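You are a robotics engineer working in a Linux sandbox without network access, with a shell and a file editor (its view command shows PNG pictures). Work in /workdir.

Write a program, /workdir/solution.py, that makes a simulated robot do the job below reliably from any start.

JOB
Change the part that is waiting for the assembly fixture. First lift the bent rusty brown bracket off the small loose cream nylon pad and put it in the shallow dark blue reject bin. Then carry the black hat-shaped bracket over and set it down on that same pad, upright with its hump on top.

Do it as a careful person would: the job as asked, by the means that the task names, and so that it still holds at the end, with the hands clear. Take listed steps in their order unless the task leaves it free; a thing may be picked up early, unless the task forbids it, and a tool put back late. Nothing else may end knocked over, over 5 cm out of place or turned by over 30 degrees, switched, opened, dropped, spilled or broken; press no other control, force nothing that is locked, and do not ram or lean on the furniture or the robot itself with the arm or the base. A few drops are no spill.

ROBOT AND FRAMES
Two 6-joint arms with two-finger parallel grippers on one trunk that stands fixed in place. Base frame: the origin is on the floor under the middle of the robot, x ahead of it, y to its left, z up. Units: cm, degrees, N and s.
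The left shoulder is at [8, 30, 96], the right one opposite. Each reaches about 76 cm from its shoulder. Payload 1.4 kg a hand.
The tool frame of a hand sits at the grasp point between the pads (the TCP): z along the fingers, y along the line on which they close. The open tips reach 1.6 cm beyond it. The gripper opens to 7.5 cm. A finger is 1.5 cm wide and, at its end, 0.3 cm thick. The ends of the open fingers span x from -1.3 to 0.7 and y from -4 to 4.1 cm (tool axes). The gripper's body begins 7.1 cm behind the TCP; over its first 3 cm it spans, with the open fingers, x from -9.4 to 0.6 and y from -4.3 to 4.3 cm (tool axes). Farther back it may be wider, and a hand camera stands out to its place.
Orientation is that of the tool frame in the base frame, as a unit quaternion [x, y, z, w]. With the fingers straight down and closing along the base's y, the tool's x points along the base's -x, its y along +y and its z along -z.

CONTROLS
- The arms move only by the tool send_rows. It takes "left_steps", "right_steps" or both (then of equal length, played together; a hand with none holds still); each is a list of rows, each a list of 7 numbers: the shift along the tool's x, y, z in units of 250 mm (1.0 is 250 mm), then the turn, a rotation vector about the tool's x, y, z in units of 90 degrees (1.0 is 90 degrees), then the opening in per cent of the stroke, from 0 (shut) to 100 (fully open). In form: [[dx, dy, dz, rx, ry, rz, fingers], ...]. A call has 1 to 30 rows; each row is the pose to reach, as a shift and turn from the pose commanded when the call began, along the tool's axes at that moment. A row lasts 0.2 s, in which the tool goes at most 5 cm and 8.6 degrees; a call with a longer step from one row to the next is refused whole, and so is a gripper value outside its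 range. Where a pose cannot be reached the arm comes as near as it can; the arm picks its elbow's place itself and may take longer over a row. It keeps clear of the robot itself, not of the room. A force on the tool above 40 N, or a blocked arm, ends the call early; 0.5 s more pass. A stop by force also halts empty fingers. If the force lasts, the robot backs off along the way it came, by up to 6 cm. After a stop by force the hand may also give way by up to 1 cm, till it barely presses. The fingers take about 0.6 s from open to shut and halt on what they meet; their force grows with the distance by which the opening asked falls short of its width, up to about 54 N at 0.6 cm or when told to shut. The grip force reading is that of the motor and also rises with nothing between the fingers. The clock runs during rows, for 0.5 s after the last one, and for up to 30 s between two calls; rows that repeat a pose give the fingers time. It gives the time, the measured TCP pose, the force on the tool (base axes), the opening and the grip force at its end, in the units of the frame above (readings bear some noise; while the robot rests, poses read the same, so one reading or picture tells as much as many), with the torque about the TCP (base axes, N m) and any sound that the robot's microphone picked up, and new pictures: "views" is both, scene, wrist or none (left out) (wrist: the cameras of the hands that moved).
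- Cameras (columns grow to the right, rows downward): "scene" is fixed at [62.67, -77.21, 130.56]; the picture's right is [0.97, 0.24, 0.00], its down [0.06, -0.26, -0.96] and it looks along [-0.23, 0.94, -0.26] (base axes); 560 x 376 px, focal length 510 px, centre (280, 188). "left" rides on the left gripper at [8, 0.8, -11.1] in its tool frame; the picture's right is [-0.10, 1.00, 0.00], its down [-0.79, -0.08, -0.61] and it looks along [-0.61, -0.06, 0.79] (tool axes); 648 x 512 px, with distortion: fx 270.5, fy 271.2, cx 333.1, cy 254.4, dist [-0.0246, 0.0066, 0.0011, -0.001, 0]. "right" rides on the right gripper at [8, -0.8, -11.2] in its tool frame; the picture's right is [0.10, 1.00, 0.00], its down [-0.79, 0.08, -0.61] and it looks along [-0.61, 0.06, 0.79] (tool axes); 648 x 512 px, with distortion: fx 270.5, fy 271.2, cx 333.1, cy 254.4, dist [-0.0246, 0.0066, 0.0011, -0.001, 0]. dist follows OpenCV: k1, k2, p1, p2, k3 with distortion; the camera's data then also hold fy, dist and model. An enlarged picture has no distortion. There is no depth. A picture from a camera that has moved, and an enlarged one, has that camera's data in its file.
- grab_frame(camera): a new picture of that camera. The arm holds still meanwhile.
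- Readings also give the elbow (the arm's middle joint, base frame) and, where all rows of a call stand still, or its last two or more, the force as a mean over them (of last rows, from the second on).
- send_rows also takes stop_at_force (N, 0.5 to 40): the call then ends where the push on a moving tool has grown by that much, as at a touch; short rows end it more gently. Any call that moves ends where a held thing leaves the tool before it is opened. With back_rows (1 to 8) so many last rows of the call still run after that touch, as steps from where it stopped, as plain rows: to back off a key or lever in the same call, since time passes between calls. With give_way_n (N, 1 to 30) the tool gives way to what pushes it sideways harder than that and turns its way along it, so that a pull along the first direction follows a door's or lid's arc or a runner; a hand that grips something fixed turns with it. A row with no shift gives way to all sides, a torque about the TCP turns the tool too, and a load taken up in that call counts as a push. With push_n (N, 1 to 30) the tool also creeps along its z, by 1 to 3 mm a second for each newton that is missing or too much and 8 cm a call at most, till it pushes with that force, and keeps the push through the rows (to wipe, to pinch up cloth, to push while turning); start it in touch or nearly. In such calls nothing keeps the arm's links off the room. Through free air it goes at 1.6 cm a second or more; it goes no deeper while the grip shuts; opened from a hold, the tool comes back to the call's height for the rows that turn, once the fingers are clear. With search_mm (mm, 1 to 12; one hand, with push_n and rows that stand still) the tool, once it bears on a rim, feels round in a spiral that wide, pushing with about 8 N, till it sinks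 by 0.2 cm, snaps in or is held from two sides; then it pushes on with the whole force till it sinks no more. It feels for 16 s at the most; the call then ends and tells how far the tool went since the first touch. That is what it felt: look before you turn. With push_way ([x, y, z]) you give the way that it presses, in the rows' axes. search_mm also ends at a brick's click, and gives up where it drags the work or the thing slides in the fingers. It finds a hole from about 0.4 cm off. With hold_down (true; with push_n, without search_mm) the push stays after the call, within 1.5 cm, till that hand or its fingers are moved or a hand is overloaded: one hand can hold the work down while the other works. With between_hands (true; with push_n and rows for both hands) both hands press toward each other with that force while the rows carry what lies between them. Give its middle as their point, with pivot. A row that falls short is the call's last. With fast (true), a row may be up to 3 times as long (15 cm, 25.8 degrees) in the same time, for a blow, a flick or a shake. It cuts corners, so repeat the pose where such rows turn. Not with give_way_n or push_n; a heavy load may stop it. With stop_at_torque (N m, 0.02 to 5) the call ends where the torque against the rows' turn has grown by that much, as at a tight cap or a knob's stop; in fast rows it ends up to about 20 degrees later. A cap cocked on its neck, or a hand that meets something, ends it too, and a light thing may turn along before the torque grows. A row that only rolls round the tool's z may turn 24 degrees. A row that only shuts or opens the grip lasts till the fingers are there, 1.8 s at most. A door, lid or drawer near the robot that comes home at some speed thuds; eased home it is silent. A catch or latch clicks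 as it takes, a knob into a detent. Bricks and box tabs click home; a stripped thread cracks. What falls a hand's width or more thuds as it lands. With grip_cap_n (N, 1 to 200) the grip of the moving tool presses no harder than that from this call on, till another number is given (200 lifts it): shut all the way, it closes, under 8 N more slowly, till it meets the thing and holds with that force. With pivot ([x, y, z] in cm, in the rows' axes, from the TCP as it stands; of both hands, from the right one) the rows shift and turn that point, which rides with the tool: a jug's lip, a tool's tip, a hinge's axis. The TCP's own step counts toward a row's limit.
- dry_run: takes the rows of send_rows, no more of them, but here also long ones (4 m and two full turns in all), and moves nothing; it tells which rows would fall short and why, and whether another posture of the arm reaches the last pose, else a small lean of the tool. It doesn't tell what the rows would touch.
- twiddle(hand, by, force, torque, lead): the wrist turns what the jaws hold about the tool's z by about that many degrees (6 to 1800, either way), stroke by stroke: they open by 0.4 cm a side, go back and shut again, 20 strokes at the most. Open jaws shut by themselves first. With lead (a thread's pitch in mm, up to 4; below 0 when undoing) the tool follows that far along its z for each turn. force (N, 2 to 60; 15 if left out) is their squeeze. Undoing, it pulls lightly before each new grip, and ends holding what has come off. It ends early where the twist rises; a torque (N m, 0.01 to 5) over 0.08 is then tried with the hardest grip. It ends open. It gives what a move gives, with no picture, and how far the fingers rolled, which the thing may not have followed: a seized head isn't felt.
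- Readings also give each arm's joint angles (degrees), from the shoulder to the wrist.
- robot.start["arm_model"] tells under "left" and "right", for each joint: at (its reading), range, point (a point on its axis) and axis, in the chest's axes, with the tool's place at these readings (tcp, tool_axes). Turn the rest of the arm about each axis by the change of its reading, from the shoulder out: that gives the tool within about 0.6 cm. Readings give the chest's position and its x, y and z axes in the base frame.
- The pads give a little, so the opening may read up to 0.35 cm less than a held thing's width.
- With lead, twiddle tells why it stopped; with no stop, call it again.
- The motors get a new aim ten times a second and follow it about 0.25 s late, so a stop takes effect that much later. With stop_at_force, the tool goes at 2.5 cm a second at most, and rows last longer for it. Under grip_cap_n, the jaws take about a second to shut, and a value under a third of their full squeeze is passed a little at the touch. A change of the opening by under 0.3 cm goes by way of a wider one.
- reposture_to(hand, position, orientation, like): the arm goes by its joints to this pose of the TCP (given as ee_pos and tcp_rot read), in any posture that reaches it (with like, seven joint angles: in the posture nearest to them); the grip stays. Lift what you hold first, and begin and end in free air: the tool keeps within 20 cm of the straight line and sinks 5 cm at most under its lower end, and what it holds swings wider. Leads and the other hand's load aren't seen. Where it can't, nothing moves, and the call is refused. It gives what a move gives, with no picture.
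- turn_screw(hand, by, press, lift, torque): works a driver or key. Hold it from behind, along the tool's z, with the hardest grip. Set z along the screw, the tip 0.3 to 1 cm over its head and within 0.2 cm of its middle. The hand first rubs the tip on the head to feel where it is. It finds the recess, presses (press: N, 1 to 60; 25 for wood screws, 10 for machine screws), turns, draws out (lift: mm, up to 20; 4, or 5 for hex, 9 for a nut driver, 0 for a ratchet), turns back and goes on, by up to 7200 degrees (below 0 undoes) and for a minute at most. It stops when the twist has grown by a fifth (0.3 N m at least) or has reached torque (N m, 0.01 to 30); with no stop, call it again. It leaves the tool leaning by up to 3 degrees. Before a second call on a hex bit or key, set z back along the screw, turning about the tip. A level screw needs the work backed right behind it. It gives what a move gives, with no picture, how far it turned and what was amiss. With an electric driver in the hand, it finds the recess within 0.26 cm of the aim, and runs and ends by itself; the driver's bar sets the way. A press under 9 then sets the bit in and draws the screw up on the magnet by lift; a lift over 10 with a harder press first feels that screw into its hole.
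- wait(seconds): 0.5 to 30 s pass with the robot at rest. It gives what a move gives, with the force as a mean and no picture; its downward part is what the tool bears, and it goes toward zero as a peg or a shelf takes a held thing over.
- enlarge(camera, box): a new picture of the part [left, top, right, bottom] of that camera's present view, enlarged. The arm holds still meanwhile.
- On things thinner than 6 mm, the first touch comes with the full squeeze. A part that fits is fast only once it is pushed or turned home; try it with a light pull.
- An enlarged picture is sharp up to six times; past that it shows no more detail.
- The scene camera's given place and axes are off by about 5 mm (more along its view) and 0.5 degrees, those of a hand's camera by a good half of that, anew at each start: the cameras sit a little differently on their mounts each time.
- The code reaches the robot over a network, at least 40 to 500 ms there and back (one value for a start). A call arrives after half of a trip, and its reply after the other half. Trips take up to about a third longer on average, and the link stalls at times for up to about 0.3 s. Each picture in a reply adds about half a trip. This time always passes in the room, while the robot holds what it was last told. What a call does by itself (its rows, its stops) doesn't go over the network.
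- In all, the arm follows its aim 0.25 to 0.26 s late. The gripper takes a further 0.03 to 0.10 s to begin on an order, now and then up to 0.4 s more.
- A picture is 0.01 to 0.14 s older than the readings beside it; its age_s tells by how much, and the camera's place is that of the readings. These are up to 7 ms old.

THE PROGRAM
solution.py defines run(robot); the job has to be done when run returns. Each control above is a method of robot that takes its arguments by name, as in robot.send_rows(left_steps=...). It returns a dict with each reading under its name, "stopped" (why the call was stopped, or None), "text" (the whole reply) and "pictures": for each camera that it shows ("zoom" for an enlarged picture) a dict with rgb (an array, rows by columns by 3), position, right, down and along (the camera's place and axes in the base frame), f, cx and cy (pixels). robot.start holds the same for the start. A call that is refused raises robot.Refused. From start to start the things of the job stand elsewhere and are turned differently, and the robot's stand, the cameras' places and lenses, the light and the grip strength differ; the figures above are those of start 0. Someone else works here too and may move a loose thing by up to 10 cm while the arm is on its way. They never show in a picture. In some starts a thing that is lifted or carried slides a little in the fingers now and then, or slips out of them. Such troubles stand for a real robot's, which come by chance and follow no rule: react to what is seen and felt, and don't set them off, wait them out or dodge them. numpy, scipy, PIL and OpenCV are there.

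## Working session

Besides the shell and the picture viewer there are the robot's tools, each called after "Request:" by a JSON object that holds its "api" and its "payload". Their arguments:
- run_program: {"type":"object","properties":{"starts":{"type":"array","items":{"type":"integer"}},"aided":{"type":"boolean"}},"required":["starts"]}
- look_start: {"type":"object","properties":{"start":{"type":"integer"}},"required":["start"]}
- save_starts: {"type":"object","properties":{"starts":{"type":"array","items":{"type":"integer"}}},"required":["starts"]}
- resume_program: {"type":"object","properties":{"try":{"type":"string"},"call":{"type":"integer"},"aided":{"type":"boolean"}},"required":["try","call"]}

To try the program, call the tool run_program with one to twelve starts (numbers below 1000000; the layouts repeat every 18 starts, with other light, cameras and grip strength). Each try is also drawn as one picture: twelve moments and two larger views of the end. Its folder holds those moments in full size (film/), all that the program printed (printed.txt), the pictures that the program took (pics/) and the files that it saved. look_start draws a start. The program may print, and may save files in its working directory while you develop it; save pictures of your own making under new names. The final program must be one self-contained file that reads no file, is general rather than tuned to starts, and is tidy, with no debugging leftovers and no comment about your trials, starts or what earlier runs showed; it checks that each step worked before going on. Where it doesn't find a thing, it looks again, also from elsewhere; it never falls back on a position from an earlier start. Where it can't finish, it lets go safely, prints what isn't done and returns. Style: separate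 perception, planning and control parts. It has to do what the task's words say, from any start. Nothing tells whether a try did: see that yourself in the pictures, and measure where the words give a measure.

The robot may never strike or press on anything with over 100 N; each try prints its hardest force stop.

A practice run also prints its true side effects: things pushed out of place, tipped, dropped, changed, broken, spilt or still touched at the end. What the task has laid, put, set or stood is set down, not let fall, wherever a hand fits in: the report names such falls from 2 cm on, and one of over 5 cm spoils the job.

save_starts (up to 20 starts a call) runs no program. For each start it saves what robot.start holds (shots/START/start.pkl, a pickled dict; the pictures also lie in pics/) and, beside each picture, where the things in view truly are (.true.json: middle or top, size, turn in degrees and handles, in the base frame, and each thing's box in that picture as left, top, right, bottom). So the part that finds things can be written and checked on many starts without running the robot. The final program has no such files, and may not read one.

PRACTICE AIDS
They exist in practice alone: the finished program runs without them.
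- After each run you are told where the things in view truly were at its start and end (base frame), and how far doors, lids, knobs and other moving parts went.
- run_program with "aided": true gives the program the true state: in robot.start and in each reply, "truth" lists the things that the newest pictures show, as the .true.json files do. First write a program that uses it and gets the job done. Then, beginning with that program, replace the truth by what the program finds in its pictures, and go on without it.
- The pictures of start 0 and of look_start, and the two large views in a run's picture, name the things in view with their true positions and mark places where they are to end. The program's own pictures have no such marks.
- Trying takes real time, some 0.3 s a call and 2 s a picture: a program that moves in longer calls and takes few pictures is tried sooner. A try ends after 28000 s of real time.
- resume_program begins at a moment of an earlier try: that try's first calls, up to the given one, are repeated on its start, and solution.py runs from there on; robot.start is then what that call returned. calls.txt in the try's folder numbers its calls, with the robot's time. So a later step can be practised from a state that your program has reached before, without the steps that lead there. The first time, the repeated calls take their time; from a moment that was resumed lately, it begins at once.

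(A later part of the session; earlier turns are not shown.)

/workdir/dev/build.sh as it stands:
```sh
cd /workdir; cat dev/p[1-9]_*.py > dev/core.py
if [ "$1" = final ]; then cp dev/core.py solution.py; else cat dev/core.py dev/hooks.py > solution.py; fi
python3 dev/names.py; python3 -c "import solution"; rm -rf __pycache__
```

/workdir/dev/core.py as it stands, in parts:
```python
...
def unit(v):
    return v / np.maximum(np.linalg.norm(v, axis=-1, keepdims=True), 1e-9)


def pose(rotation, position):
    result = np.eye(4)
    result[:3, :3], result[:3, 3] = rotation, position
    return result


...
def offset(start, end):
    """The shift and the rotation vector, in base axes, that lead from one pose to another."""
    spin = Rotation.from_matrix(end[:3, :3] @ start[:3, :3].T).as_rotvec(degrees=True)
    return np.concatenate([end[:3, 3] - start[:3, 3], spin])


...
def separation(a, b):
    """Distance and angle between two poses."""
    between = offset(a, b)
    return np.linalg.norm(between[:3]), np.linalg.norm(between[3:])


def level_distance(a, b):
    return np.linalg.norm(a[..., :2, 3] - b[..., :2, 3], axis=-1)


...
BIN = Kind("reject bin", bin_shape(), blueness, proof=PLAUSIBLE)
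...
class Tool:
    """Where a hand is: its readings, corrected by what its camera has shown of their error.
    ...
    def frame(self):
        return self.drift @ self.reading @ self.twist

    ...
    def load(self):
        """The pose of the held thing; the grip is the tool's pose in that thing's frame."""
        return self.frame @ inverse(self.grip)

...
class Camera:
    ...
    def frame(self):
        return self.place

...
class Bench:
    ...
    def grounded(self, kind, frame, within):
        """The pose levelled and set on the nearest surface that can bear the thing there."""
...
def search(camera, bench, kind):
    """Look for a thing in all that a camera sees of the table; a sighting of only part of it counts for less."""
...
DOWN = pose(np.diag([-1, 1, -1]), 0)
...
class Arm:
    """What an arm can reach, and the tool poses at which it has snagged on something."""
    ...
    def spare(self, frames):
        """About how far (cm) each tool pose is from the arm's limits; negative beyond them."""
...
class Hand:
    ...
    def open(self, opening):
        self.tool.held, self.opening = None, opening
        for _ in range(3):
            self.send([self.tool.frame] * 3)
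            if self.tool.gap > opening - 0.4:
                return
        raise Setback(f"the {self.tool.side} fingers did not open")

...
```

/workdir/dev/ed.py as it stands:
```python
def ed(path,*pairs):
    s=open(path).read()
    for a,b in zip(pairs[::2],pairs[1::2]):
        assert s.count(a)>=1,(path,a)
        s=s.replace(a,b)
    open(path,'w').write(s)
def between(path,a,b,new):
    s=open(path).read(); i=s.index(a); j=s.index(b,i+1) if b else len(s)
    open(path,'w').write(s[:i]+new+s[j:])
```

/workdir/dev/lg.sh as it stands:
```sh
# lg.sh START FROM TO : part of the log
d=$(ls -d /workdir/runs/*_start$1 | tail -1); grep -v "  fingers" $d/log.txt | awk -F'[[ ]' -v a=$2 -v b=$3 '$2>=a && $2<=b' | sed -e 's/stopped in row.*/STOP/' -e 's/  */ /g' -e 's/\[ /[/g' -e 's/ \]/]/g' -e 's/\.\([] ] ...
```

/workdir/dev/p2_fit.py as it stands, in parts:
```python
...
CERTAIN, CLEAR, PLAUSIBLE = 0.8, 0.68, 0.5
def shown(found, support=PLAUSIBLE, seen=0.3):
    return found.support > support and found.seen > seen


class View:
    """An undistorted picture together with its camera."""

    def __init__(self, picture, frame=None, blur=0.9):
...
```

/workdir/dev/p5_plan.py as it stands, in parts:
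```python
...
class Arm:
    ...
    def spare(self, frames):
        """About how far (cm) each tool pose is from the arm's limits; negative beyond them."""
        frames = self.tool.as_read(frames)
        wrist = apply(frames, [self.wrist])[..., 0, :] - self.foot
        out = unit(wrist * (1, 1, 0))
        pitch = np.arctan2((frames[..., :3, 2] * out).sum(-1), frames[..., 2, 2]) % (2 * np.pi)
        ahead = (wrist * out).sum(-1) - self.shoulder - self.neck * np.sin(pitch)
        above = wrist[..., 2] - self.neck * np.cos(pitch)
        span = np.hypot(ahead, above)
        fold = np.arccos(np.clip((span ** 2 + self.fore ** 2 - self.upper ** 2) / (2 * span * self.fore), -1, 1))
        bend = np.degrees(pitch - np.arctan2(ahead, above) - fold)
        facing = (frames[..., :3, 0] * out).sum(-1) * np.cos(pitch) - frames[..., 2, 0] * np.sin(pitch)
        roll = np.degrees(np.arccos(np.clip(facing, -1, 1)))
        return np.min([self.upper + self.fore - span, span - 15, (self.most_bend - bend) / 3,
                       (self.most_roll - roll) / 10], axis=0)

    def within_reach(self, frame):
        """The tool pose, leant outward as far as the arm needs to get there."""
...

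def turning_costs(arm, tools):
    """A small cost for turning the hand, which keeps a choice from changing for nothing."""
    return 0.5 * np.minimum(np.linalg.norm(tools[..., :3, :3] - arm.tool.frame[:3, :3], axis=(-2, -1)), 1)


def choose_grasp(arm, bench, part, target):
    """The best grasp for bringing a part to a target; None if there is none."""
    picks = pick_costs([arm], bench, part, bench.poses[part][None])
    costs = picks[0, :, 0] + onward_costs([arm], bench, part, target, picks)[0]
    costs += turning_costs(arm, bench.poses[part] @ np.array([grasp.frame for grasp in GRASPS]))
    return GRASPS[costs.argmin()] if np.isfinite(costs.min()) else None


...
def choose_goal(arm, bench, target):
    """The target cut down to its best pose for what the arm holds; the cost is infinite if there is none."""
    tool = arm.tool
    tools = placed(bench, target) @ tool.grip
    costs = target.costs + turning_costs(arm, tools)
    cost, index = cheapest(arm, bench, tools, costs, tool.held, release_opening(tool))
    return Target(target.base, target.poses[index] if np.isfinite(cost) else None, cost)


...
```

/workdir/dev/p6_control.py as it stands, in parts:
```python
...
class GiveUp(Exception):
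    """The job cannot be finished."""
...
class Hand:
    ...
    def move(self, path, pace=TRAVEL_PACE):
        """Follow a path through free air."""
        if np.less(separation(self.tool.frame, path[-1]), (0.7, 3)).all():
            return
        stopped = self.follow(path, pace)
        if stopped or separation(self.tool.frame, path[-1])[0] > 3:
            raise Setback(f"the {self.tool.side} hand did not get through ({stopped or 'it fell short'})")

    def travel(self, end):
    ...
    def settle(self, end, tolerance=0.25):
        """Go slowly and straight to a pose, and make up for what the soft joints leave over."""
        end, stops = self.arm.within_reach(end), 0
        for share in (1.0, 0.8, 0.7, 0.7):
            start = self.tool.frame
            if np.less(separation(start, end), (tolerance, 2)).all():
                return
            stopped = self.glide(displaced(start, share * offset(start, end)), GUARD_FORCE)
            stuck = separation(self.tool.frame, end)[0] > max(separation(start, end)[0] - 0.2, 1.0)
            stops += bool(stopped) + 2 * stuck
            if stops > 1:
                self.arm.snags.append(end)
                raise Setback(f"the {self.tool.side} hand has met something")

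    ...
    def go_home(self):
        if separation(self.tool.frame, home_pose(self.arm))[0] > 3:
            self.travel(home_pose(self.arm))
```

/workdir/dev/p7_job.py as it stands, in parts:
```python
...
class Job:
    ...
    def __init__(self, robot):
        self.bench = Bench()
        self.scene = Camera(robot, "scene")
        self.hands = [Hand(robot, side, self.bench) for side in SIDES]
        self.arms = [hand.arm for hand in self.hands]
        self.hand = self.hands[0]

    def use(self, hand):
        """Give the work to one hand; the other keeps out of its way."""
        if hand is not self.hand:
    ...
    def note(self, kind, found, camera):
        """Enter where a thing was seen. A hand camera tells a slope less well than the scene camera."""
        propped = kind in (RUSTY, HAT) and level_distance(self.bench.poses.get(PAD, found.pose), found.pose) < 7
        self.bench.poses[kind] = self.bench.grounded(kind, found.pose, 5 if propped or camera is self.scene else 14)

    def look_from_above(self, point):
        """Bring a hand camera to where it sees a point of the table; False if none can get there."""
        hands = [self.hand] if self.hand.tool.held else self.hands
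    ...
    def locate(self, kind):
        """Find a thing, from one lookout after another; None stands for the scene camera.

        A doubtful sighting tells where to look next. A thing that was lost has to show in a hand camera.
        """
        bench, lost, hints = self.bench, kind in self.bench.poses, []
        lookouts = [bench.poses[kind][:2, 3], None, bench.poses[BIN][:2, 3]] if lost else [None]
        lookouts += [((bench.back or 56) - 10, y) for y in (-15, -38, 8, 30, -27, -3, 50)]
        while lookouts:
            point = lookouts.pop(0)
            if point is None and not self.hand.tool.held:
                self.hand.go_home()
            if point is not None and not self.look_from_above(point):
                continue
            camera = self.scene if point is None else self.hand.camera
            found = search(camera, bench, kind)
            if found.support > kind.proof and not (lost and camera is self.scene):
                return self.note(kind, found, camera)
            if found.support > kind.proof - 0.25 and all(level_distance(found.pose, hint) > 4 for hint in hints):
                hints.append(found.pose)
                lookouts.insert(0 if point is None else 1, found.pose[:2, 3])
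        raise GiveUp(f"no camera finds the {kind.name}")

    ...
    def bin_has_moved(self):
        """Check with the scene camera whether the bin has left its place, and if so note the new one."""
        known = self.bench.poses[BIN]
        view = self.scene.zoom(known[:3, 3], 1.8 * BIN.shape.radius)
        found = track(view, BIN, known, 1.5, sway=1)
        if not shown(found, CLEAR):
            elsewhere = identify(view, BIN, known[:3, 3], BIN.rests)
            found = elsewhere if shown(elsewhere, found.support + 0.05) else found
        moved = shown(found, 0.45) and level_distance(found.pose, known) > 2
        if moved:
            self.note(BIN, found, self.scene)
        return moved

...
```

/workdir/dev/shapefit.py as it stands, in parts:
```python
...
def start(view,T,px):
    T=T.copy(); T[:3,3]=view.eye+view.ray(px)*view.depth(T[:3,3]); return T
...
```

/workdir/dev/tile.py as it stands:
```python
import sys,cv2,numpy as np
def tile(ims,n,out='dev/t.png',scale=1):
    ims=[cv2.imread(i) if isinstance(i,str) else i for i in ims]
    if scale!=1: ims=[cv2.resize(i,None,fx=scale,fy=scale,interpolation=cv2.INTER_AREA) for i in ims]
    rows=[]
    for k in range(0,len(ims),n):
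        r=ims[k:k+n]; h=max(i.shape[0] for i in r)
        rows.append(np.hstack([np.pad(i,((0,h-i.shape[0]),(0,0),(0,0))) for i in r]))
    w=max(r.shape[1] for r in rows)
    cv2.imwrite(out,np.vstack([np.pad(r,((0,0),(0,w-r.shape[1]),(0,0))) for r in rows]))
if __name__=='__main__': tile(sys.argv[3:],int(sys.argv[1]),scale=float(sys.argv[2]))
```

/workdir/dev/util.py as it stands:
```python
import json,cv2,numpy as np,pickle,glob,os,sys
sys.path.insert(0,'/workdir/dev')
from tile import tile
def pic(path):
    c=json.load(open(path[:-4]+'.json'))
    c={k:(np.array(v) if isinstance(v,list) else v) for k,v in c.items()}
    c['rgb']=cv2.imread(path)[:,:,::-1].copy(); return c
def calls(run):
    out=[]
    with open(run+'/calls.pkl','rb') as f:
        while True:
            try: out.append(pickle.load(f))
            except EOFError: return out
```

```bash
cd /workdir; cat > dev/t12.py <<'E'
from util import *
from core import *
from scipy.optimize import least_squares
s=pickle.load(open('shots/13/start.pkl','rb'))
def fk(side,q):
    m=s['arm_model'][side]; T=pose(np.transpose(m['tool_axes']),m['tcp'])
    for j in range(6,-1,-1):
        R=Rotation.from_rotvec(np.array(m['axis'][j])*(q[j]-m['at'][j]),degrees=True).as_matrix(); p=np.array(m['point'][j])
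        T=pose(R,p-R@p)@T
    return pose(np.transpose(s["chest axes"]), s["chest position"])@T
def mk(p,h,r,l): return pose(Rotation.from_euler('ZXY',[h,r,-l],degrees=True).as_matrix(),p)@DOWN
for side,T in [('right',mk((52.2,-9,105.1),-53,14,47)),('right',mk((52.2,-9,101),-53,9,46)),('right',mk((52.2,-9,97.2),-53,3,45)),('right',mk((52.2,-9,92.2),-53,0,44)),('left',mk((53.7,26.6,106.1),-57,5,36)),('left',mk((53.1,27.9,106.1),-37,-2,34))]:
    tool=Tool(s,side); arm=Arm(s,tool)
    r=least_squares(lambda q:np.append(offset(fk(side,q),T)*(1,1,1,.3,.3,.3),q[2]),[0,40,0,80,60,90,0])
    print(side,r.x.round(1),round(r.cost,4),arm.spare(T).round(2),'pred j4',(88-3*arm.spare(T)).round(1))
E
python3 dev/t12.py; sh dev/lg.sh 11 128 136 | cut -c1-120;  d=$(ls -d runs/*_start11 | tail -1); grep ODD $d/log.txt
```

```text
right [ 34.7  54.1   0.   13.8  95.4 136.4  86.5] 0.0037 -2.57 pred j4 95.7
right [ 34.4  52.6  -0.   25.8  89.9 135.5  86.4] 0.0 -0.64 pred j4 89.9
right [ 34.2  63.    0.   13.8  97.3 134.8  86. ] 0.0005 -3.14 pred j4 97.4
right [ 33.9  58.2  -0.   34.7  84.1 133.9  85.7] 0.0 0.86 pred j4 85.4
left [ -1.4  36.4   0.   40.   79.   62.4 -53.9] 0.0 1.34 pred j4 84.0
left [ -2.3  34.9   0.   42.1  76.4  67.9 -33.4] 0.0 1.57 pred j4 83.3
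[128 269s] mv l 4 [47 31.3 91.9] h-69 r-0 l28 err [0.3 0 0.9] 1 gap 4.34 F [4 2 6] 
[129 270s] mv l 3 [47.3 31.3 92.8] h-69 r1 l28 err [0.1 -0 -0.3] 0 gap 5.83 F [-1 -0 1] 
[130 275s] mv l 20 [47.4 31.3 104.5] h-69 r14 l33 err [0.1 -0.1 -1.2] 2 gap 5.83 F [6 1 3] 
[131 275s] track rusty [48.8 31 91.3] y-69 t6 s0.97 v0.88 d[1.3 0.1 -0.1] [0 -6 0]
[132 277s] mv l 4 [47.5 31.2 107] h-68 r18 l34 err [-0.1 0 -0.3] 0 gap 5.83 F [-6 -2 -6] 
[133 282s] mv l 21 [24.5 30 107] h-0 r0 l17 err [0.2 0.1 0.4] 11 gap 5.83 F [3 -0 4] 
[134 284s] ODD {'left hand out of reach, approached as far as the arm can': 'row 4 (row 4: joint 4 at its end (1 is at t
[134 284s] mv l 6 [24.5 30 105] h-0 r0 l12 err [-0.2 -0 1.5] 8 gap 5.83 F [-2 1 -2] 
[134 284s] GRASP hat right [47.6 -14.4 92.6] h28 r0 l44 op6.4 c0.3 sp11.3 rm3.3
[135 288s] mv r 17 [47.6 -14.4 105.1] h28 r0 l44 err [-0.4 -0.6 -0.4] 1 gap 6.37 F [-4 -1 -2] 
[136 290s] mv r 6 [47.6 -14.4 97.6] h28 r0 l44 err [0.4 0.4 0.8] 1 gap 6.37 F [2 2 2] 
[134 284s]    ODD {'left hand out of reach, approached as far as the arm can': 'row 4 (row 4: joint 4 at its end (1 is at the shoulder); short by 0.2 cm and 4.0 degrees)'}
```

```bash
cd /workdir; cat > /tmp/e.py <<'E'
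import sys; sys.path.insert(0,'dev')
from ed import *
ed('dev/p6_control.py','''        end, stops = self.arm.within_reach(end), 0
        for share''','''        end, stops = self.arm.within_reach(end), 0
        way, short = unit(offset(self.tool.frame, end)[:3]), np.inf
        for share''',
'''            stuck = separation(self.tool.frame, end)[0] > max(separation(start, end)[0] - 0.2, 1.0)
            stops += bool(stopped) + 2 * stuck
            if stops > 1:
''','''            before, short = short, offset(self.tool.frame, end)[:3] @ way
            stops += bool(stopped)
            if stops > 1 or short > max(before - 0.2, 1.2):
''',
'''        if stopped or separation(self.tool.frame, path[-1])[0] > 3:
''','''        if stopped or separation(self.tool.frame, path[-1])[0] > 3:
            self.arm.snags.append(path[-1])
''')
ed('dev/p5_plan.py','''        bend = np.degrees(pitch - np.arctan2(ahead, above) - fold)
''','''        least_fold = pitch - np.arctan2(ahead, above) - np.radians(self.most_bend)
        elbow = self.fore * np.sin(np.clip(least_fold, 0, np.pi / 2))
        most_span = sum(np.sqrt(np.maximum(link ** 2 - elbow ** 2, 0)) for link in (self.upper, self.fore))
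''','''        return np.min([self.upper + self.fore - span, span - 15, (self.most_bend - bend) / 3,
''','''        return np.min([most_span - span, span - 15, np.degrees(fold - least_fold) / 3,
''','''def turning_costs(arm, tools):
    """A small cost for turning the hand, which keeps a choice from changing for nothing."""
    return 0.5 * np.minimum(np.linalg.norm(tools[..., :3, :3] - arm.tool.frame[:3, :3], axis=(-2, -1)), 1)
''','''def moving_costs(arm, tools):
    """A small cost for turning and shifting the hand, which keeps a choice from changing for nothing."""
    turning = np.linalg.norm(tools[..., :3, :3] - arm.tool.frame[:3, :3], axis=(-2, -1))
    return 0.7 * (np.minimum(turning, 1) + np.minimum(level_distance(tools, arm.tool.frame) / 6, 1) ** 2)
''','costs += turning_costs(','costs += moving_costs(','target.costs + turning_costs(','target.costs + moving_costs(')
ed('dev/p7_job.py','''        self.hand = self.hands[0]

''','''        self.hand = self.hands[0]
        self.bin_in_scene = None

''','''        self.bench.poses[kind] = self.bench.grounded(kind, found.pose, 5 if propped or camera is self.scene else 14)
''','''        self.bench.poses[kind] = self.bench.grounded(kind, found.pose, 5 if propped or camera is self.scene else 14)
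        if kind is BIN:
            self.bin_in_scene = self.bench.poses[BIN]
''','''        known = self.bench.poses[BIN]
        view = self.scene.zoom''','''        known = self.bin_in_scene
        view = self.scene.zoom''')
between('dev/p7_job.py','''        A doubtful sighting tells''','''        raise GiveUp(f"no camera''','''        A doubtful sighting tells where to look next. A thing that was lost has to show in a hand camera,
        where a clear sighting will do if it is at a place where the thing was proven to be.
        """
        bench, lost, hints = self.bench, kind in self.bench.poses, []
        proven = [bench.poses[kind]] if lost else []
        lookouts = [bench.poses[kind][:2, 3], None, bench.poses[BIN][:2, 3]] if lost else [None]
        lookouts += [((bench.back or 56) - 10, y) for y in (-15, -38, 8, 30, -27, -3, 50)]
        while lookouts:
            point = lookouts.pop(0)
            if point is None and not self.hand.tool.held:
                self.hand.go_home()
            if point is not None and not self.look_from_above(point):
                continue
            camera = self.scene if point is None else self.hand.camera
            found = search(camera, bench, kind)
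            if found.support > kind.proof:
                proven.append(found.pose)
            if found.support > min(kind.proof, CLEAR) and near(found, proven) and not (lost and point is None):
                return self.note(kind, found, camera)
            if found.support > kind.proof - 0.25 and not near(found, hints):
                hints.append(found.pose)
                lookouts.insert(0 if point is None else 1, found.pose[:2, 3])
''')
ed('dev/p2_fit.py','''    return found.support > support and found.seen > seen
''','''    return found.support > support and found.seen > seen


def near(found, poses):
    return any(level_distance(found.pose, other) < 4 for other in poses)
''')
E
python3 /tmp/e.py; cat dev/ed.py; sh dev/build.sh; sed -n '/def locate/,/def survey/p' dev/p7_job.py; python3 dev/t12.py; cat dev/t3.py
```

```text
def ed(path,*pairs):
    s=open(path).read()
    for a,b in zip(pairs[::2],pairs[1::2]):
        assert s.count(a)>=1,(path,a)
        s=s.replace(a,b)
    open(path,'w').write(s)
def between(path,a,b,new):
    s=open(path).read(); i=s.index(a); j=s.index(b,i+1) if b else len(s)
    open(path,'w').write(s[:i]+new+s[j:])
    def locate(self, kind):
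        """Find a thing, from one lookout after another; None stands for the scene camera.

        A doubtful sighting tells where to look next. A thing that was lost has to show in a hand camera,
        where a clear sighting will do if it is at a place where the thing was proven to be.
        """
        bench, lost, hints = self.bench, kind in self.bench.poses, []
        proven = [bench.poses[kind]] if lost else []
        lookouts = [bench.poses[kind][:2, 3], None, bench.poses[BIN][:2, 3]] if lost else [None]
        lookouts += [((bench.back or 56) - 10, y) for y in (-15, -38, 8, 30, -27, -3, 50)]
        while lookouts:
            point = lookouts.pop(0)
            if point is None and not self.hand.tool.held:
                self.hand.go_home()
            if point is not None and not self.look_from_above(point):
                continue
            camera = self.scene if point is None else self.hand.camera
            found = search(camera, bench, kind)
            if found.support > kind.proof:
                proven.append(found.pose)
            if found.support > min(kind.proof, CLEAR) and near(found, proven) and not (lost and point is None):
                return self.note(kind, found, camera)
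            if found.support > kind.proof - 0.25 and not near(found, hints):
                hints.append(found.pose)
                lookouts.insert(0 if point is None else 1, found.pose[:2, 3])
        raise GiveUp(f"no camera finds the {kind.name}")

    def survey(self):
right [ 34.7  54.1   0.   13.8  95.4 136.4  86.5] 0.0037 -2.57 pred j4 95.7
right [ 34.4  52.6  -0.   25.8  89.9 135.5  86.4] 0.0 -0.64 pred j4 89.9
right [ 34.2  63.    0.   13.8  97.3 134.8  86. ] 0.0005 -3.14 pred j4 97.4
right [ 33.9  58.2  -0.   34.7  84.1 133.9  85.7] 0.0 0.51 pred j4 86.5
left [ -1.4  36.4   0.   40.   79.   62.4 -53.9] 0.0 1.19 pred j4 84.4
left [ -2.3  34.9   0.   42.1  76.4  67.9 -33.4] 0.0 1.5 pred j4 83.5
from t6 import *
np.set_printoptions(suppress=True,linewidth=200)
BT,PT=bin_target(),pad_target(); print(len(BT.poses),len(GRASPS))
def hl(T):
    e=Rotation.from_matrix((T@DOWN)[:3,:3]).as_euler('ZXY',degrees=True); return f'{T[:3,3].round(0)} h{e[0]:.0f} r{e[1]:.0f} l{-e[2]:.0f}'
def setup(i):
    st=pickle.load(open(f'shots/{i}/start.pkl','rb')); T=json.load(open(f'shots/{i}/pics/000_scene.true.json'))['things']
    b=Bench()
    for k in (BIN,RUSTY,PAD,HAT): b.poses[k]=true_pose(T,k)
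    b.back=b.poses[PAD][0,3]+3
    arms=[Arm(st,Tool(st,s)) for s in SIDES]
    for a in arms: a.tool.reading=home_pose(a)
    return b,arms
def simulate(b,arms,say=print):
    worst=9;n=0
    for part,tg in ((RUSTY,BT),(HAT,PT)):
        for k in range(4):
            t0=time.time(); p=plan_pick(arms,b,part,tg); n+=1
            if p is None: say('   NO PLAN',part.name); return 'noplan '+part.name
            a=arms[p[0]]; g,_,op,_=choose_grasp(a,b,part,p[1]); T=b.poses[part]@g; t1=time.time()
            r0=route(a,b,backed_off(T,HOVER),op); a.tool.gap=4.8 if op<7 else 6.7
            s=f'   {part.name[:3]} {a.tool.side[0]} {op} {hl(T)} sp{a.spare(T):.1f} rm{hand_room(b,T,part,op):.1f}'; worst=min(worst,hand_room(b,T,part,op))
            a.tool.reading=a.within_reach(raised(T,HOVER)); a.tool.held=part; a.tool.grip=g
            goal=choose_goal(a,b,p[1]); P=placed(b,goal); T=P@g
            r=route(a,b,raised(T,HOVER),a.tool.gap); worst=min(worst,hand_room(b,T,part,op))
            if r is None or r0 is None: say(s,hl(T),'NO ROUTE',r0 is None); return 'noroute'
            top=max(np.concatenate(r),key=lambda f:f[2,3]); ml=(180-tilt(np.concatenate(r))).max()
            say(s,f'-> {goal.base and goal.base.name[-3:]} {hl(T)} sp{a.spare(T):.1f} rm{hand_room(b,T,part,op):.1f}/{part_room(b,P,part):.1f} tilt{tilt(P):.0f} c{goal[2]:.1f} top{top[2,3]:.0f} l{ml:.0f} legs{len(r)} t{t1-t0:.1f}/{time.time()-t1:.1f}')
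            b.poses[part]=b.grounded(part,P,30); a.tool.held=None; a.tool.reading=a.within_reach(raised(T,HOVER))
            if route(a,b,home_pose(a),op) is None: say('   NO WAY HOME'); return 'nohome'
            a.tool.reading=home_pose(a)
            if goal.base: break
        else: return 'loop'
    return f'ok n{n} room{worst:.1f}'
if __name__=='__main__':
    for i in map(int,sys.argv[1:]) if sys.argv[1:] else range(18):
        print(i); simulate(*setup(i))
```

```bash
cd /workdir; (python3 dev/t3.py 0 1 2 3 4 5 6 7 8 > /tmp/a.txt & python3 dev/t3.py 9 10 11 12 13 14 15 16 17 > /tmp/b.txt; wait); cat /tmp/a.txt /tmp/b.txt | sed -e 's/  */ /g' -e 's/\[ /[/g' -e 's/\.\([] ]\)/\1/g' -e 's/ top.*//'
```

```text
24948 122
0
 rus l 6.4 [58 15 93] h-0 r-11 l28 sp3.7 rm3.3 -> bin [51 53 93] h83 r0 l28 sp2.7 rm3.2/3.9 tilt0 c1.4
 hat l 6.4 [54 -9 93] h-26 r0 l44 sp2.0 rm3.3 -> pad [57 15 94] h-46 r0 l44 sp7.5 rm2.7/0.1 tilt0 c1.8
1
 rus l 6.4 [58 13 93] h-0 r-11 l28 sp3.3 rm2.8 -> bin [50 46 93] h54 r0 l28 sp7.7 rm3.2/3.9 tilt0 c1.4
 hat l 6.4 [57 2 92] h-10 r0 l40 sp3.4 rm3.9 -> pad [57 13 94] h-28 r0 l40 sp7.2 rm2.7/0.1 tilt0 c1.4
2
 rus r 6.4 [62 -13 93] h-0 r-11 l44 sp3.2 rm2.5 -> bin [51 7 95] h83 r-19 l31 sp2.3 rm1.7/4.5 tilt22 c4.8
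 hat r 6.4 [50 -20 92] h58 r0 l40 sp7.4 rm3.9 -> pad [62 -14 94] h36 r0 l40 sp2.4 rm2.8/0.1 tilt0 c1.4
3
 rus r 6.4 [67 -17 93] h-0 r-11 l48 sp1.9 rm2.7 -> None [53 -15 93] h-45 r0 l36 sp3.8 rm3.3/2.6 tilt12 c7.8
 rus l 6.4 [53 -15 93] h-45 r0 l48 sp1.3 rm2.3 -> bin [58 18 94] h-9 r-0 l24 sp1.0 rm2.7/3.6 tilt24 c3.0
 hat r 6.4 [57 -24 93] h1 r0 l48 sp11.3 rm2.3 -> pad [67 -18 94] h34 r0 l48 sp1.7 rm3.7/0.1 tilt0 c3.1
4
 rus l 6.4 [57 -5 93] h-0 r-11 l44 sp1.9 rm2.7 -> bin [50 28 93] h59 r0 l32 sp5.4 rm3.1/4.0 tilt12 c1.7
 hat r 6.4 [51 -32 92] h-68 r0 l40 sp4.8 rm3.9 -> pad [57 -6 94] h32 r0 l40 sp4.7 rm3.0/0.1 tilt0 c1.7
5
 rus r 7.5 [53 -8 93] h0 r8 l28 sp6.0 rm2.6 -> bin [45 11 93] h7 r9 l28 sp1.1 rm1.5/3.7 tilt10 c4.7
 hat r 6.4 [42 -17 92] h84 r0 l40 sp4.7 rm3.9 -> pad [52 -8 94] h32 r0 l40 sp9.7 rm3.0/0.1 tilt0 c1.7
6
 rus l 6.4 [52 -6 93] h-0 r-11 l36 sp2.0 rm4.1 -> bin [43 25 94] h-85 r0 l24 sp3.7 rm3.4/3.9 tilt12 c1.6
 hat r 6.4 [41 -25 92] h-55 r0 l40 sp4.7 rm3.9 -> pad [52 -6 94] h-32 r0 l40 sp2.6 rm3.0/0.1 tilt0 c1.4
7
 rus r 7.5 [57 -11 93] h0 r8 l40 sp7.5 rm1.7 -> None [46 -9 93] h-17 r9 l28 sp7.3 rm4.9/3.8 tilt16 c4.8
 rus l 6.4 [46 -8 93] h-14 r0 l32 sp2.2 rm3.2 -> bin [46 16 94] h48 r0 l20 sp5.0 rm2.5/3.6 tilt12 c1.8
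 hat r 6.4 [50 -32 92] h23 r0 l40 sp9.4 rm3.9 -> pad [57 -10 94] h36 r0 l40 sp6.0 rm2.5/0.1 tilt0 c1.5
8
 rus l 7.5 [57 -1 93] h-0 r8 l48 sp1.8 rm0.9 -> bin [49 16 93] h-93 r9 l36 sp3.8 rm2.7/3.5 tilt16 c2.5
 hat r 6.4 [50 -17 92] h-55 r0 l40 sp4.1 rm3.9 -> pad [57 -1 94] h40 r0 l40 sp2.6 rm2.4/0.1 tilt0 c2.1
24948 122
9
 rus l 6.4 [62 -4 93] h-0 r-11 l52 sp1.2 rm1.6 -> bin [50 39 93] h91 r0 l40 sp3.0 rm3.6/4.3 tilt12 c1.8
 hat r 6.4 [64 -28 92] h-0 r0 l44 sp6.0 rm3.0 -> pad [62 -5 94] h28 r0 l44 sp2.1 rm4.0/0.1 tilt0 c1.7
10
 rus l 7.5 [52 8 93] h0 r8 l32 sp4.6 rm2.6 -> bin [42 35 93] h-9 r9 l20 sp10.2 rm2.6/3.5 tilt16 c2.0
 hat l 6.4 [41 -3 92] h-79 r0 l40 sp8.4 rm3.9 -> pad [52 9 94] h32 r0 l40 sp4.3 rm3.0/0.1 tilt0 c1.7
11
 rus l 6.4 [57 1 93] h-0 r-11 l36 sp1.8 rm4.1 -> bin [43 38 94] h3 r0 l24 sp10.9 rm2.4/3.6 tilt12 c1.6
 hat r 6.4 [48 -13 92] h-62 r0 l40 sp2.4 rm3.9 -> pad [57 -0 94] h32 r0 l40 sp2.5 rm3.0/0.1 tilt0 c1.7
12
 rus r 6.4 [52 -21 93] h-0 r-11 l36 sp10.8 rm4.1 -> bin [44 4 94] h8 r0 l24 sp2.7 rm2.4/3.6 tilt12 c1.5
 hat r 6.4 [42 -43 92] h-27 r0 l36 sp11.2 rm3.9 -> pad [52 -21 94] h-24 r0 l36 sp8.4 rm2.8/0.1 tilt0 c1.2
13
 rus r 7.5 [62 -9 93] h0 r8 l40 sp2.6 rm2.4 -> None [47 -0 93] h-47 r9 l28 sp2.2 rm4.0/2.7 tilt16 c5.0
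 rus l 6.4 [48 0 93] h-44 r0 l24 sp3.2 rm3.9 -> bin [53 29 93] h-56 r0 l24 sp4.6 rm3.1/3.9 tilt0 c0.9
 hat r 6.4 [52 -10 93] h37 r0 l44 sp10.6 rm3.3 -> pad [62 -8 94] h42 r0 l44 sp2.2 rm3.1/0.1 tilt0 c1.6
14
 rus l 6.4 [53 5 93] h-0 r-11 l28 sp4.8 rm3.3 -> bin [46 47 93] h101 r0 l28 sp3.5 rm3.6/4.3 tilt0 c1.4
 hat l 6.4 [42 -11 92] h-3 r0 l36 sp2.6 rm3.9 -> pad [52 5 94] h-24 r0 l36 sp6.9 rm2.8/0.1 tilt0 c1.5
15
 rus l 6.4 [57 2 93] h-0 r-11 l36 sp2.4 rm1.6 -> bin [44 22 94] h9 r0 l24 sp9.7 rm2.4/3.6 tilt12 c1.6
 hat r 6.4 [52 -25 93] h-7 r0 l44 sp10.6 rm3.3 -> pad [58 1 94] h50 r-0 l44 sp2.7 rm2.7/0.1 tilt0 c2.0
16
 rus l 6.4 [52 -7 93] h0 r-11 l40 sp2.7 rm4.1 -> bin [44 17 94] h-82 r-0 l28 sp5.2 rm4.3/4.3 tilt12 c1.6
 hat r 6.4 [36 -20 92] h-14 r0 l36 sp8.3 rm3.9 -> pad [52 -7 94] h-24 r0 l36 sp3.7 rm2.8/0.1 tilt0 c1.3
17
 rus r 6.4 [67 -16 93] h-0 r-11 l48 sp1.8 rm2.7 -> None [53 -11 93] h-15 r-0 l36 sp6.5 rm3.1/4.9 tilt12 c5.9
 rus l 6.4 [53 -11 93] h-15 r0 l48 sp2.4 rm2.3 -> bin [55 21 94] h-2 r0 l24 sp4.4 rm2.7/3.6 tilt24 c1.9
 hat r 6.4 [59 -30 92] h-67 r0 l48 sp1.7 rm1.9 -> pad [67 -17 94] h28 r0 l48 sp2.3 rm3.3/0.1 tilt0 c2.0
```

Request:
{"api": "run_program", "payload": {"starts": [213,214,215,198,199,201,203,204,206,207]}}

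```text
start 213: the program ran to its end; ended at 128 s after 78 calls; force stops 0; side effects: none; picture: runs/016_start213/film.png
truly, at the start (base frame, cm): bent rusty bracket middle [58.0, 1.6, 91.9], turned -90.0 degrees; blue reject bin middle [46.9, 26.8, 95.0], turned -171.0 degrees; black hat bracket middle [53.2, -24.9, 91.1], turned 83.0 degrees; spare nylon rest pad middle [58.0, 1.4, 90.7], turned -90.0 degrees
truly, at the end (base frame, cm): bent rusty bracket middle [44.3, 30.6, 91.5], turned -81.0 degrees; blue reject bin middle [46.9, 26.8, 95.0], turned -171.0 degrees; black hat bracket middle [57.6, 0.8, 92.5], turned 140.0 degrees; spare nylon rest pad middle [57.9, 1.2, 90.7], turned -90.0 degrees
truly, parts that move: front left clamp arm turns from 0 (shut) to 115 (open) degrees: 115 at the start, 115 to 115 on the way, 115 at the end; main switch turns from 0 (shut) to 90 (open) degrees: 90 at the start, 90 to 90 on the way, 90 at the end
Done: the rusty bracket is in the reject bin and the hat bracket stands on the pad.

start 214: the program ran to its end; ended at 126 s after 72 calls; force stops 0; side effects: none; picture: runs/016_start214/film.png
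truly, at the start (base frame, cm): bent rusty bracket middle [53.0, -7.2, 91.9], turned -90.0 degrees; blue reject bin middle [43.4, 24.4, 95.0], turned 8.0 degrees; black hat bracket middle [36.3, -19.8, 91.1], turned -14.0 degrees; spare nylon rest pad middle [53.0, -7.4, 90.7], turned -90.0 degrees; fixture clamp switch middle [63.3, -49.0, 98.8], turned to 0.0 degrees (shut 0.0, open 90.0); gun test button middle [63.3, -59.0, 98.3], slid to -0.0 (shut 0.0, open 0.4)
truly, at the end (base frame, cm): bent rusty bracket middle [44.3, 17.6, 91.5], turned 172.0 degrees; blue reject bin middle [43.4, 24.4, 95.0], turned 8.0 degrees; black hat bracket middle [52.9, -7.1, 92.5], turned -31.0 degrees; spare nylon rest pad middle [52.9, -7.3, 90.7], turned -89.0 degrees; fixture clamp switch middle [63.3, -49.0, 98.8], turned to 0.0 degrees (shut 0.0, open 90.0)
truly, parts that move: fixture clamp switch turns from 0 (shut) to 90 (open) degrees: 0 at the start, 0 to 0 on the way, 0 at the end; gun test button slides from 0 (shut) to 4 (open) mm: -0 at the start, -0 to -0 on the way, -0 at the end
Done: the rusty bracket is in the reject bin and the hat bracket stands on the pad.

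start 215: the program ran to its end; ended at 245 s after 155 calls; force stops 0; side effects: none; picture: runs/016_start215/film.png
truly, at the start (base frame, cm): bent rusty bracket middle [68.0, -16.6, 91.9], turned -90.0 degrees; blue reject bin middle [57.8, 16.2, 95.0], turned 178.0 degrees; black hat bracket middle [59.8, -30.9, 91.1], turned 113.0 degrees; spare nylon rest pad middle [68.0, -16.8, 90.7], turned -90.0 degrees
truly, at the end (base frame, cm): bent rusty bracket middle [54.9, 20.9, 91.5], turned -90.0 degrees; blue reject bin middle [57.8, 16.2, 95.0], turned 178.0 degrees; black hat bracket middle [67.4, -16.8, 92.5], turned -159.0 degrees; spare nylon rest pad middle [67.9, -16.9, 90.7], turned -89.0 degrees
truly, parts that move: main switch turns from 0 (shut) to 90 (open) degrees: 90 at the start, 90 to 90 on the way, 90 at the end; front right clamp arm turns from 0 (shut) to 115 (open) degrees: 115 at the start, 115 to 115 on the way, 115 at the end; fixture clamp switch turns from 0 (shut) to 90 (open) degrees: 0 at the start, 0 to 0 on the way, 0 at the end; gun test button slides from 0 (shut) to 4 (open) mm: -0 at the start, -0 to -0 on the way, -0 at the end; far clamp switch turns from 0 (shut) to 90 (open) degrees: 90 at the start, 90 to 90 on the way, 90 at the end
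Looking again: the rusty bracket has left the fingers.
Looking again: the hat bracket has left the fingers.
Done: the rusty bracket is in the reject bin and the hat bracket stands on the pad.

start 198: the program ran to its end; ended at 198 s after 97 calls; force stops 0; side effects: none; picture: runs/016_start198/film.png
truly, at the start (base frame, cm): bent rusty bracket middle [58.0, 14.8, 91.9], turned -90.0 degrees; blue reject bin middle [48.7, 49.7, 95.0], turned -25.0 degrees; black hat bracket middle [54.2, -9.8, 91.1], turned 64.0 degrees; spare nylon rest pad middle [58.0, 14.6, 90.7], turned -90.0 degrees
truly, at the end (base frame, cm): bent rusty bracket middle [48.5, 52.6, 91.5], turned -5.0 degrees; blue reject bin middle [48.7, 49.7, 95.0], turned -25.0 degrees; black hat bracket middle [58.1, 15.5, 92.5], turned 50.0 degrees; spare nylon rest pad middle [57.9, 15.4, 90.7], turned -89.0 degrees
truly, parts that move: front left clamp arm turns from 0 (shut) to 115 (open) degrees: 115 at the start, 115 to 115 on the way, 115 at the end; fixture clamp switch turns from 0 (shut) to 90 (open) degrees: 0 at the start, 0 to 0 on the way, 0 at the end; main switch turns from 0 (shut) to 90 (open) degrees: 90 at the start, 90 to 90 on the way, 90 at the end
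Looking again: the rusty bracket has left the fingers.
Done: the rusty bracket is in the reject bin and the hat bracket stands on the pad.

start 199: the program ran to its end; ended at 144 s after 80 calls; force stops 0; side effects: bad bracket was dropped, not set down; bent rusty bracket was let fall 6 cm into its place; picture: runs/016_start199/film.png
truly, at the start (base frame, cm): bent rusty bracket middle [58.0, 13.1, 91.9], turned -90.0 degrees; blue reject bin middle [48.9, 42.3, 95.0], turned -18.0 degrees; black hat bracket middle [58.1, 2.2, 91.1], turned -10.0 degrees; spare nylon rest pad middle [58.0, 12.9, 90.7], turned -90.0 degrees; fixture clamp switch middle [68.3, -44.0, 98.8], turned to 0.0 degrees (shut 0.0, open 90.0)
truly, at the end (base frame, cm): bent rusty bracket middle [63.1, 3.1, 91.5], turned -79.0 degrees; blue reject bin middle [48.9, 42.3, 95.0], turned -18.0 degrees; black hat bracket middle [57.6, 1.9, 91.1], turned -9.0 degrees; spare nylon rest pad middle [57.9, 14.3, 90.7], turned -81.0 degrees
truly, parts that move: fixture clamp switch turns from 0 (shut) to 90 (open) degrees: 0 at the start, 0 to 0 on the way, 0 at the end; front left clamp arm turns from 0 (shut) to 115 (open) degrees: 115 at the start, 115 to 115 on the way, 115 at the end
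Looking again: the rusty bracket has left the fingers.
Looking again: the rusty bracket is not where it was.
Looking again: the rusty bracket has left the fingers.
Not done: the rusty bracket is not in the reject bin and the hat bracket is not on the pad (the hands cannot get the rusty bracket to its place).

start 201: the program ran to its end; ended at 182 s after 99 calls; force stops 0; side effects: none; picture: runs/016_start201/film.png
truly, at the start (base frame, cm): bent rusty bracket middle [68.0, -16.9, 91.9], turned -90.0 degrees; blue reject bin middle [60.6, 13.2, 95.0], turned -9.0 degrees; black hat bracket middle [58.2, -23.9, 91.1], turned -89.0 degrees; spare nylon rest pad middle [68.0, -17.1, 90.7], turned -90.0 degrees
truly, at the end (base frame, cm): bent rusty bracket middle [57.0, 18.6, 91.5], turned -95.0 degrees; blue reject bin middle [60.6, 13.2, 95.0], turned -9.0 degrees; black hat bracket middle [67.3, -17.7, 92.5], turned -56.0 degrees; spare nylon rest pad middle [67.8, -17.3, 90.7], turned -89.0 degrees
Done: the rusty bracket is in the reject bin and the hat bracket stands on the pad.

start 203: the program ran to its end; ended at 171 s after 94 calls; force stops 0; side effects: bent rusty bracket was let fall 3 cm into its place; picture: runs/016_start203/film.png
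truly, at the start (base frame, cm): bent rusty bracket middle [53.0, -7.3, 91.9], turned -90.0 degrees; blue reject bin middle [47.5, 17.0, 95.0], turned 7.0 degrees; black hat bracket middle [41.9, -16.5, 91.1], turned -96.0 degrees; spare nylon rest pad middle [53.0, -7.5, 90.7], turned -90.0 degrees
truly, at the end (base frame, cm): blue reject bin middle [47.5, 17.0, 95.0], turned 7.0 degrees; black hat bracket middle [52.5, -8.8, 92.5], turned -132.0 degrees; spare nylon rest pad middle [52.9, -7.9, 90.7], turned -91.0 degrees
truly, parts that move: fixture clamp switch turns from 0 (shut) to 90 (open) degrees: 0 at the start, 0 to 0 on the way, 0 at the end; main switch turns from 0 (shut) to 90 (open) degrees: 90 at the start, 90 to 90 on the way, 90 at the end
Looking again: the right hand did not get through (it fell short).
Looking again: the hat bracket is not where it was.
Done: the rusty bracket is in the reject bin and the hat bracket stands on the pad.

start 204: the program ran to its end; ended at 153 s after 96 calls; force stops 0; side effects: none; picture: runs/016_start204/film.png
truly, at the start (base frame, cm): bent rusty bracket middle [53.0, -6.1, 91.9], turned -90.0 degrees; blue reject bin middle [43.3, 26.5, 95.0], turned -13.0 degrees; black hat bracket middle [41.7, -25.2, 91.1], turned -55.0 degrees; spare nylon rest pad middle [53.0, -6.3, 90.7], turned -90.0 degrees; fixture clamp switch middle [63.3, -44.0, 98.8], turned to 0.0 degrees (shut 0.0, open 90.0); reset button middle [63.3, -64.0, 98.3], slid to -0.0 (shut 0.0, open 0.4)
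truly, at the end (base frame, cm): bent rusty bracket middle [41.7, 19.0, 91.5], turned -174.0 degrees; blue reject bin middle [43.3, 26.5, 95.0], turned -13.0 degrees; black hat bracket middle [52.9, -6.1, 92.5], turned -32.0 degrees; spare nylon rest pad middle [52.9, -6.3, 90.7], turned -90.0 degrees; fixture clamp switch middle [63.3, -44.0, 98.8], turned to 0.0 degrees (shut 0.0, open 90.0)
truly, parts that move: fixture clamp switch turns from 0 (shut) to 90 (open) degrees: 0 at the start, 0 to 0 on the way, 0 at the end; reset button slides from 0 (shut) to 4 (open) mm: -0 at the start, -0 to -0 on the way, -0 at the end; emergency stop button slides from 0 (shut) to 8 (open) mm: 0 at the start, 0 to 0 on the way, 0 at the end; front right clamp arm turns from 0 (shut) to 115 (open) degrees: 115 at the start, 115 to 115 on the way, 115 at the end; air valve lever turns from 0 (shut) to 90 (open) degrees: 90 at the start, 90 to 90 on the way, 90 at the end; gun test button slides from 0 (shut) to 4 (open) mm: -0 at the start, -0 to -0 on the way, -0 at the end; main switch turns from 0 (shut) to 90 (open) degrees: 90 at the start, 90 to 90 on the way, 90 at the end; far clamp switch turns from 0 (shut) to 90 (open) degrees: 90 at the start, 90 to 90 on the way, 90 at the end
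Done: the rusty bracket is in the reject bin and the hat bracket stands on the pad.

start 206: the program ran to its end; ended at 664 s after 326 calls; force stops 0; side effects: bad bracket was dropped, not set down; bent rusty bracket was let fall 13 cm into its place; picture: runs/016_start206/film.png
truly, at the start (base frame, cm): bent rusty bracket middle [58.0, -0.3, 91.9], turned -90.0 degrees; blue reject bin middle [49.6, 22.6, 95.0], turned -1.0 degrees; black hat bracket middle [50.5, -17.8, 91.1], turned 125.0 degrees; spare nylon rest pad middle [58.0, -0.5, 90.7], turned -90.0 degrees
truly, at the end (base frame, cm): bent rusty bracket middle [51.8, 21.9, 91.5], turned -166.0 degrees; blue reject bin middle [50.7, 27.5, 95.0], turned -3.0 degrees; black hat bracket middle [58.1, -0.2, 92.5], turned -141.0 degrees; spare nylon rest pad middle [58.0, -0.4, 90.7], turned -90.0 degrees
truly, parts that move: fixture clamp switch turns from 0 (shut) to 90 (open) degrees: 0 at the start, 0 to 0 on the way, 0 at the end; main switch turns from 0 (shut) to 90 (open) degrees: 90 at the start, 90 to 90 on the way, 90 at the end; front left clamp arm turns from 0 (shut) to 115 (open) degrees: 115 at the start, 115 to 115 on the way, 115 at the end; gun test button slides from 0 (shut) to 4 (open) mm: -0 at the start, -0 to -0 on the way, -0 at the end
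Looking again: the rusty bracket has left the fingers.
Looking again: the rusty bracket has left the fingers.
Looking again: the rusty bracket has left the fingers.
Looking again: the rusty bracket has left the fingers.
Looking again: the rusty bracket has left the fingers.
Looking again: the rusty bracket has left the fingers.
Looking again: the rusty bracket has left the fingers.
Looking again: the hat bracket has left the fingers.
Done: the rusty bracket is in the reject bin and the hat bracket stands on the pad.

start 207: the program ran to its end; ended at 171 s after 100 calls; force stops 0; side effects: none; picture: runs/016_start207/film.png
truly, at the start (base frame, cm): bent rusty bracket middle [63.0, -4.4, 91.9], turned -90.0 degrees; blue reject bin middle [50.3, 35.3, 95.0], turned -179.0 degrees; black hat bracket middle [64.7, -27.5, 91.1], turned 0.0 degrees; spare nylon rest pad middle [63.0, -4.6, 90.7], turned -90.0 degrees; fixture clamp switch middle [73.3, -39.0, 98.8], turned to 0.0 degrees (shut 0.0, open 90.0)
truly, at the end (base frame, cm): bent rusty bracket middle [55.8, 29.5, 91.5], turned -72.0 degrees; blue reject bin middle [53.6, 31.7, 95.0], turned -179.0 degrees; black hat bracket middle [63.2, -4.6, 92.5], turned 32.0 degrees; spare nylon rest pad middle [62.9, -4.7, 90.7], turned -89.0 degrees
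truly, parts that move: fixture clamp switch turns from 0 (shut) to 90 (open) degrees: 0 at the start, 0 to 0 on the way, 0 at the end; front right clamp arm turns from 0 (shut) to 115 (open) degrees: 115 at the start, 115 to 115 on the way, 115 at the end; front left clamp arm turns from 0 (shut) to 115 (open) degrees: 115 at the start, 115 to 115 on the way, 115 at the end; main switch turns from 0 (shut) to 90 (open) degrees: 90 at the start, 90 to 90 on the way, 90 at the end; far clamp switch turns from 0 (shut) to 90 (open) degrees: 90 at the start, 90 to 90 on the way, 90 at the end; emergency stop button slides from 0 (shut) to 8 (open) mm: 0 at the start, 0 to 0 on the way, 0 at the end; air valve lever turns from 0 (shut) to 90 (open) degrees: 90 at the start, 90 to 90 on the way, 90 at the end
Done: the rusty bracket is in the reject bin and the hat bracket stands on the pad.
```

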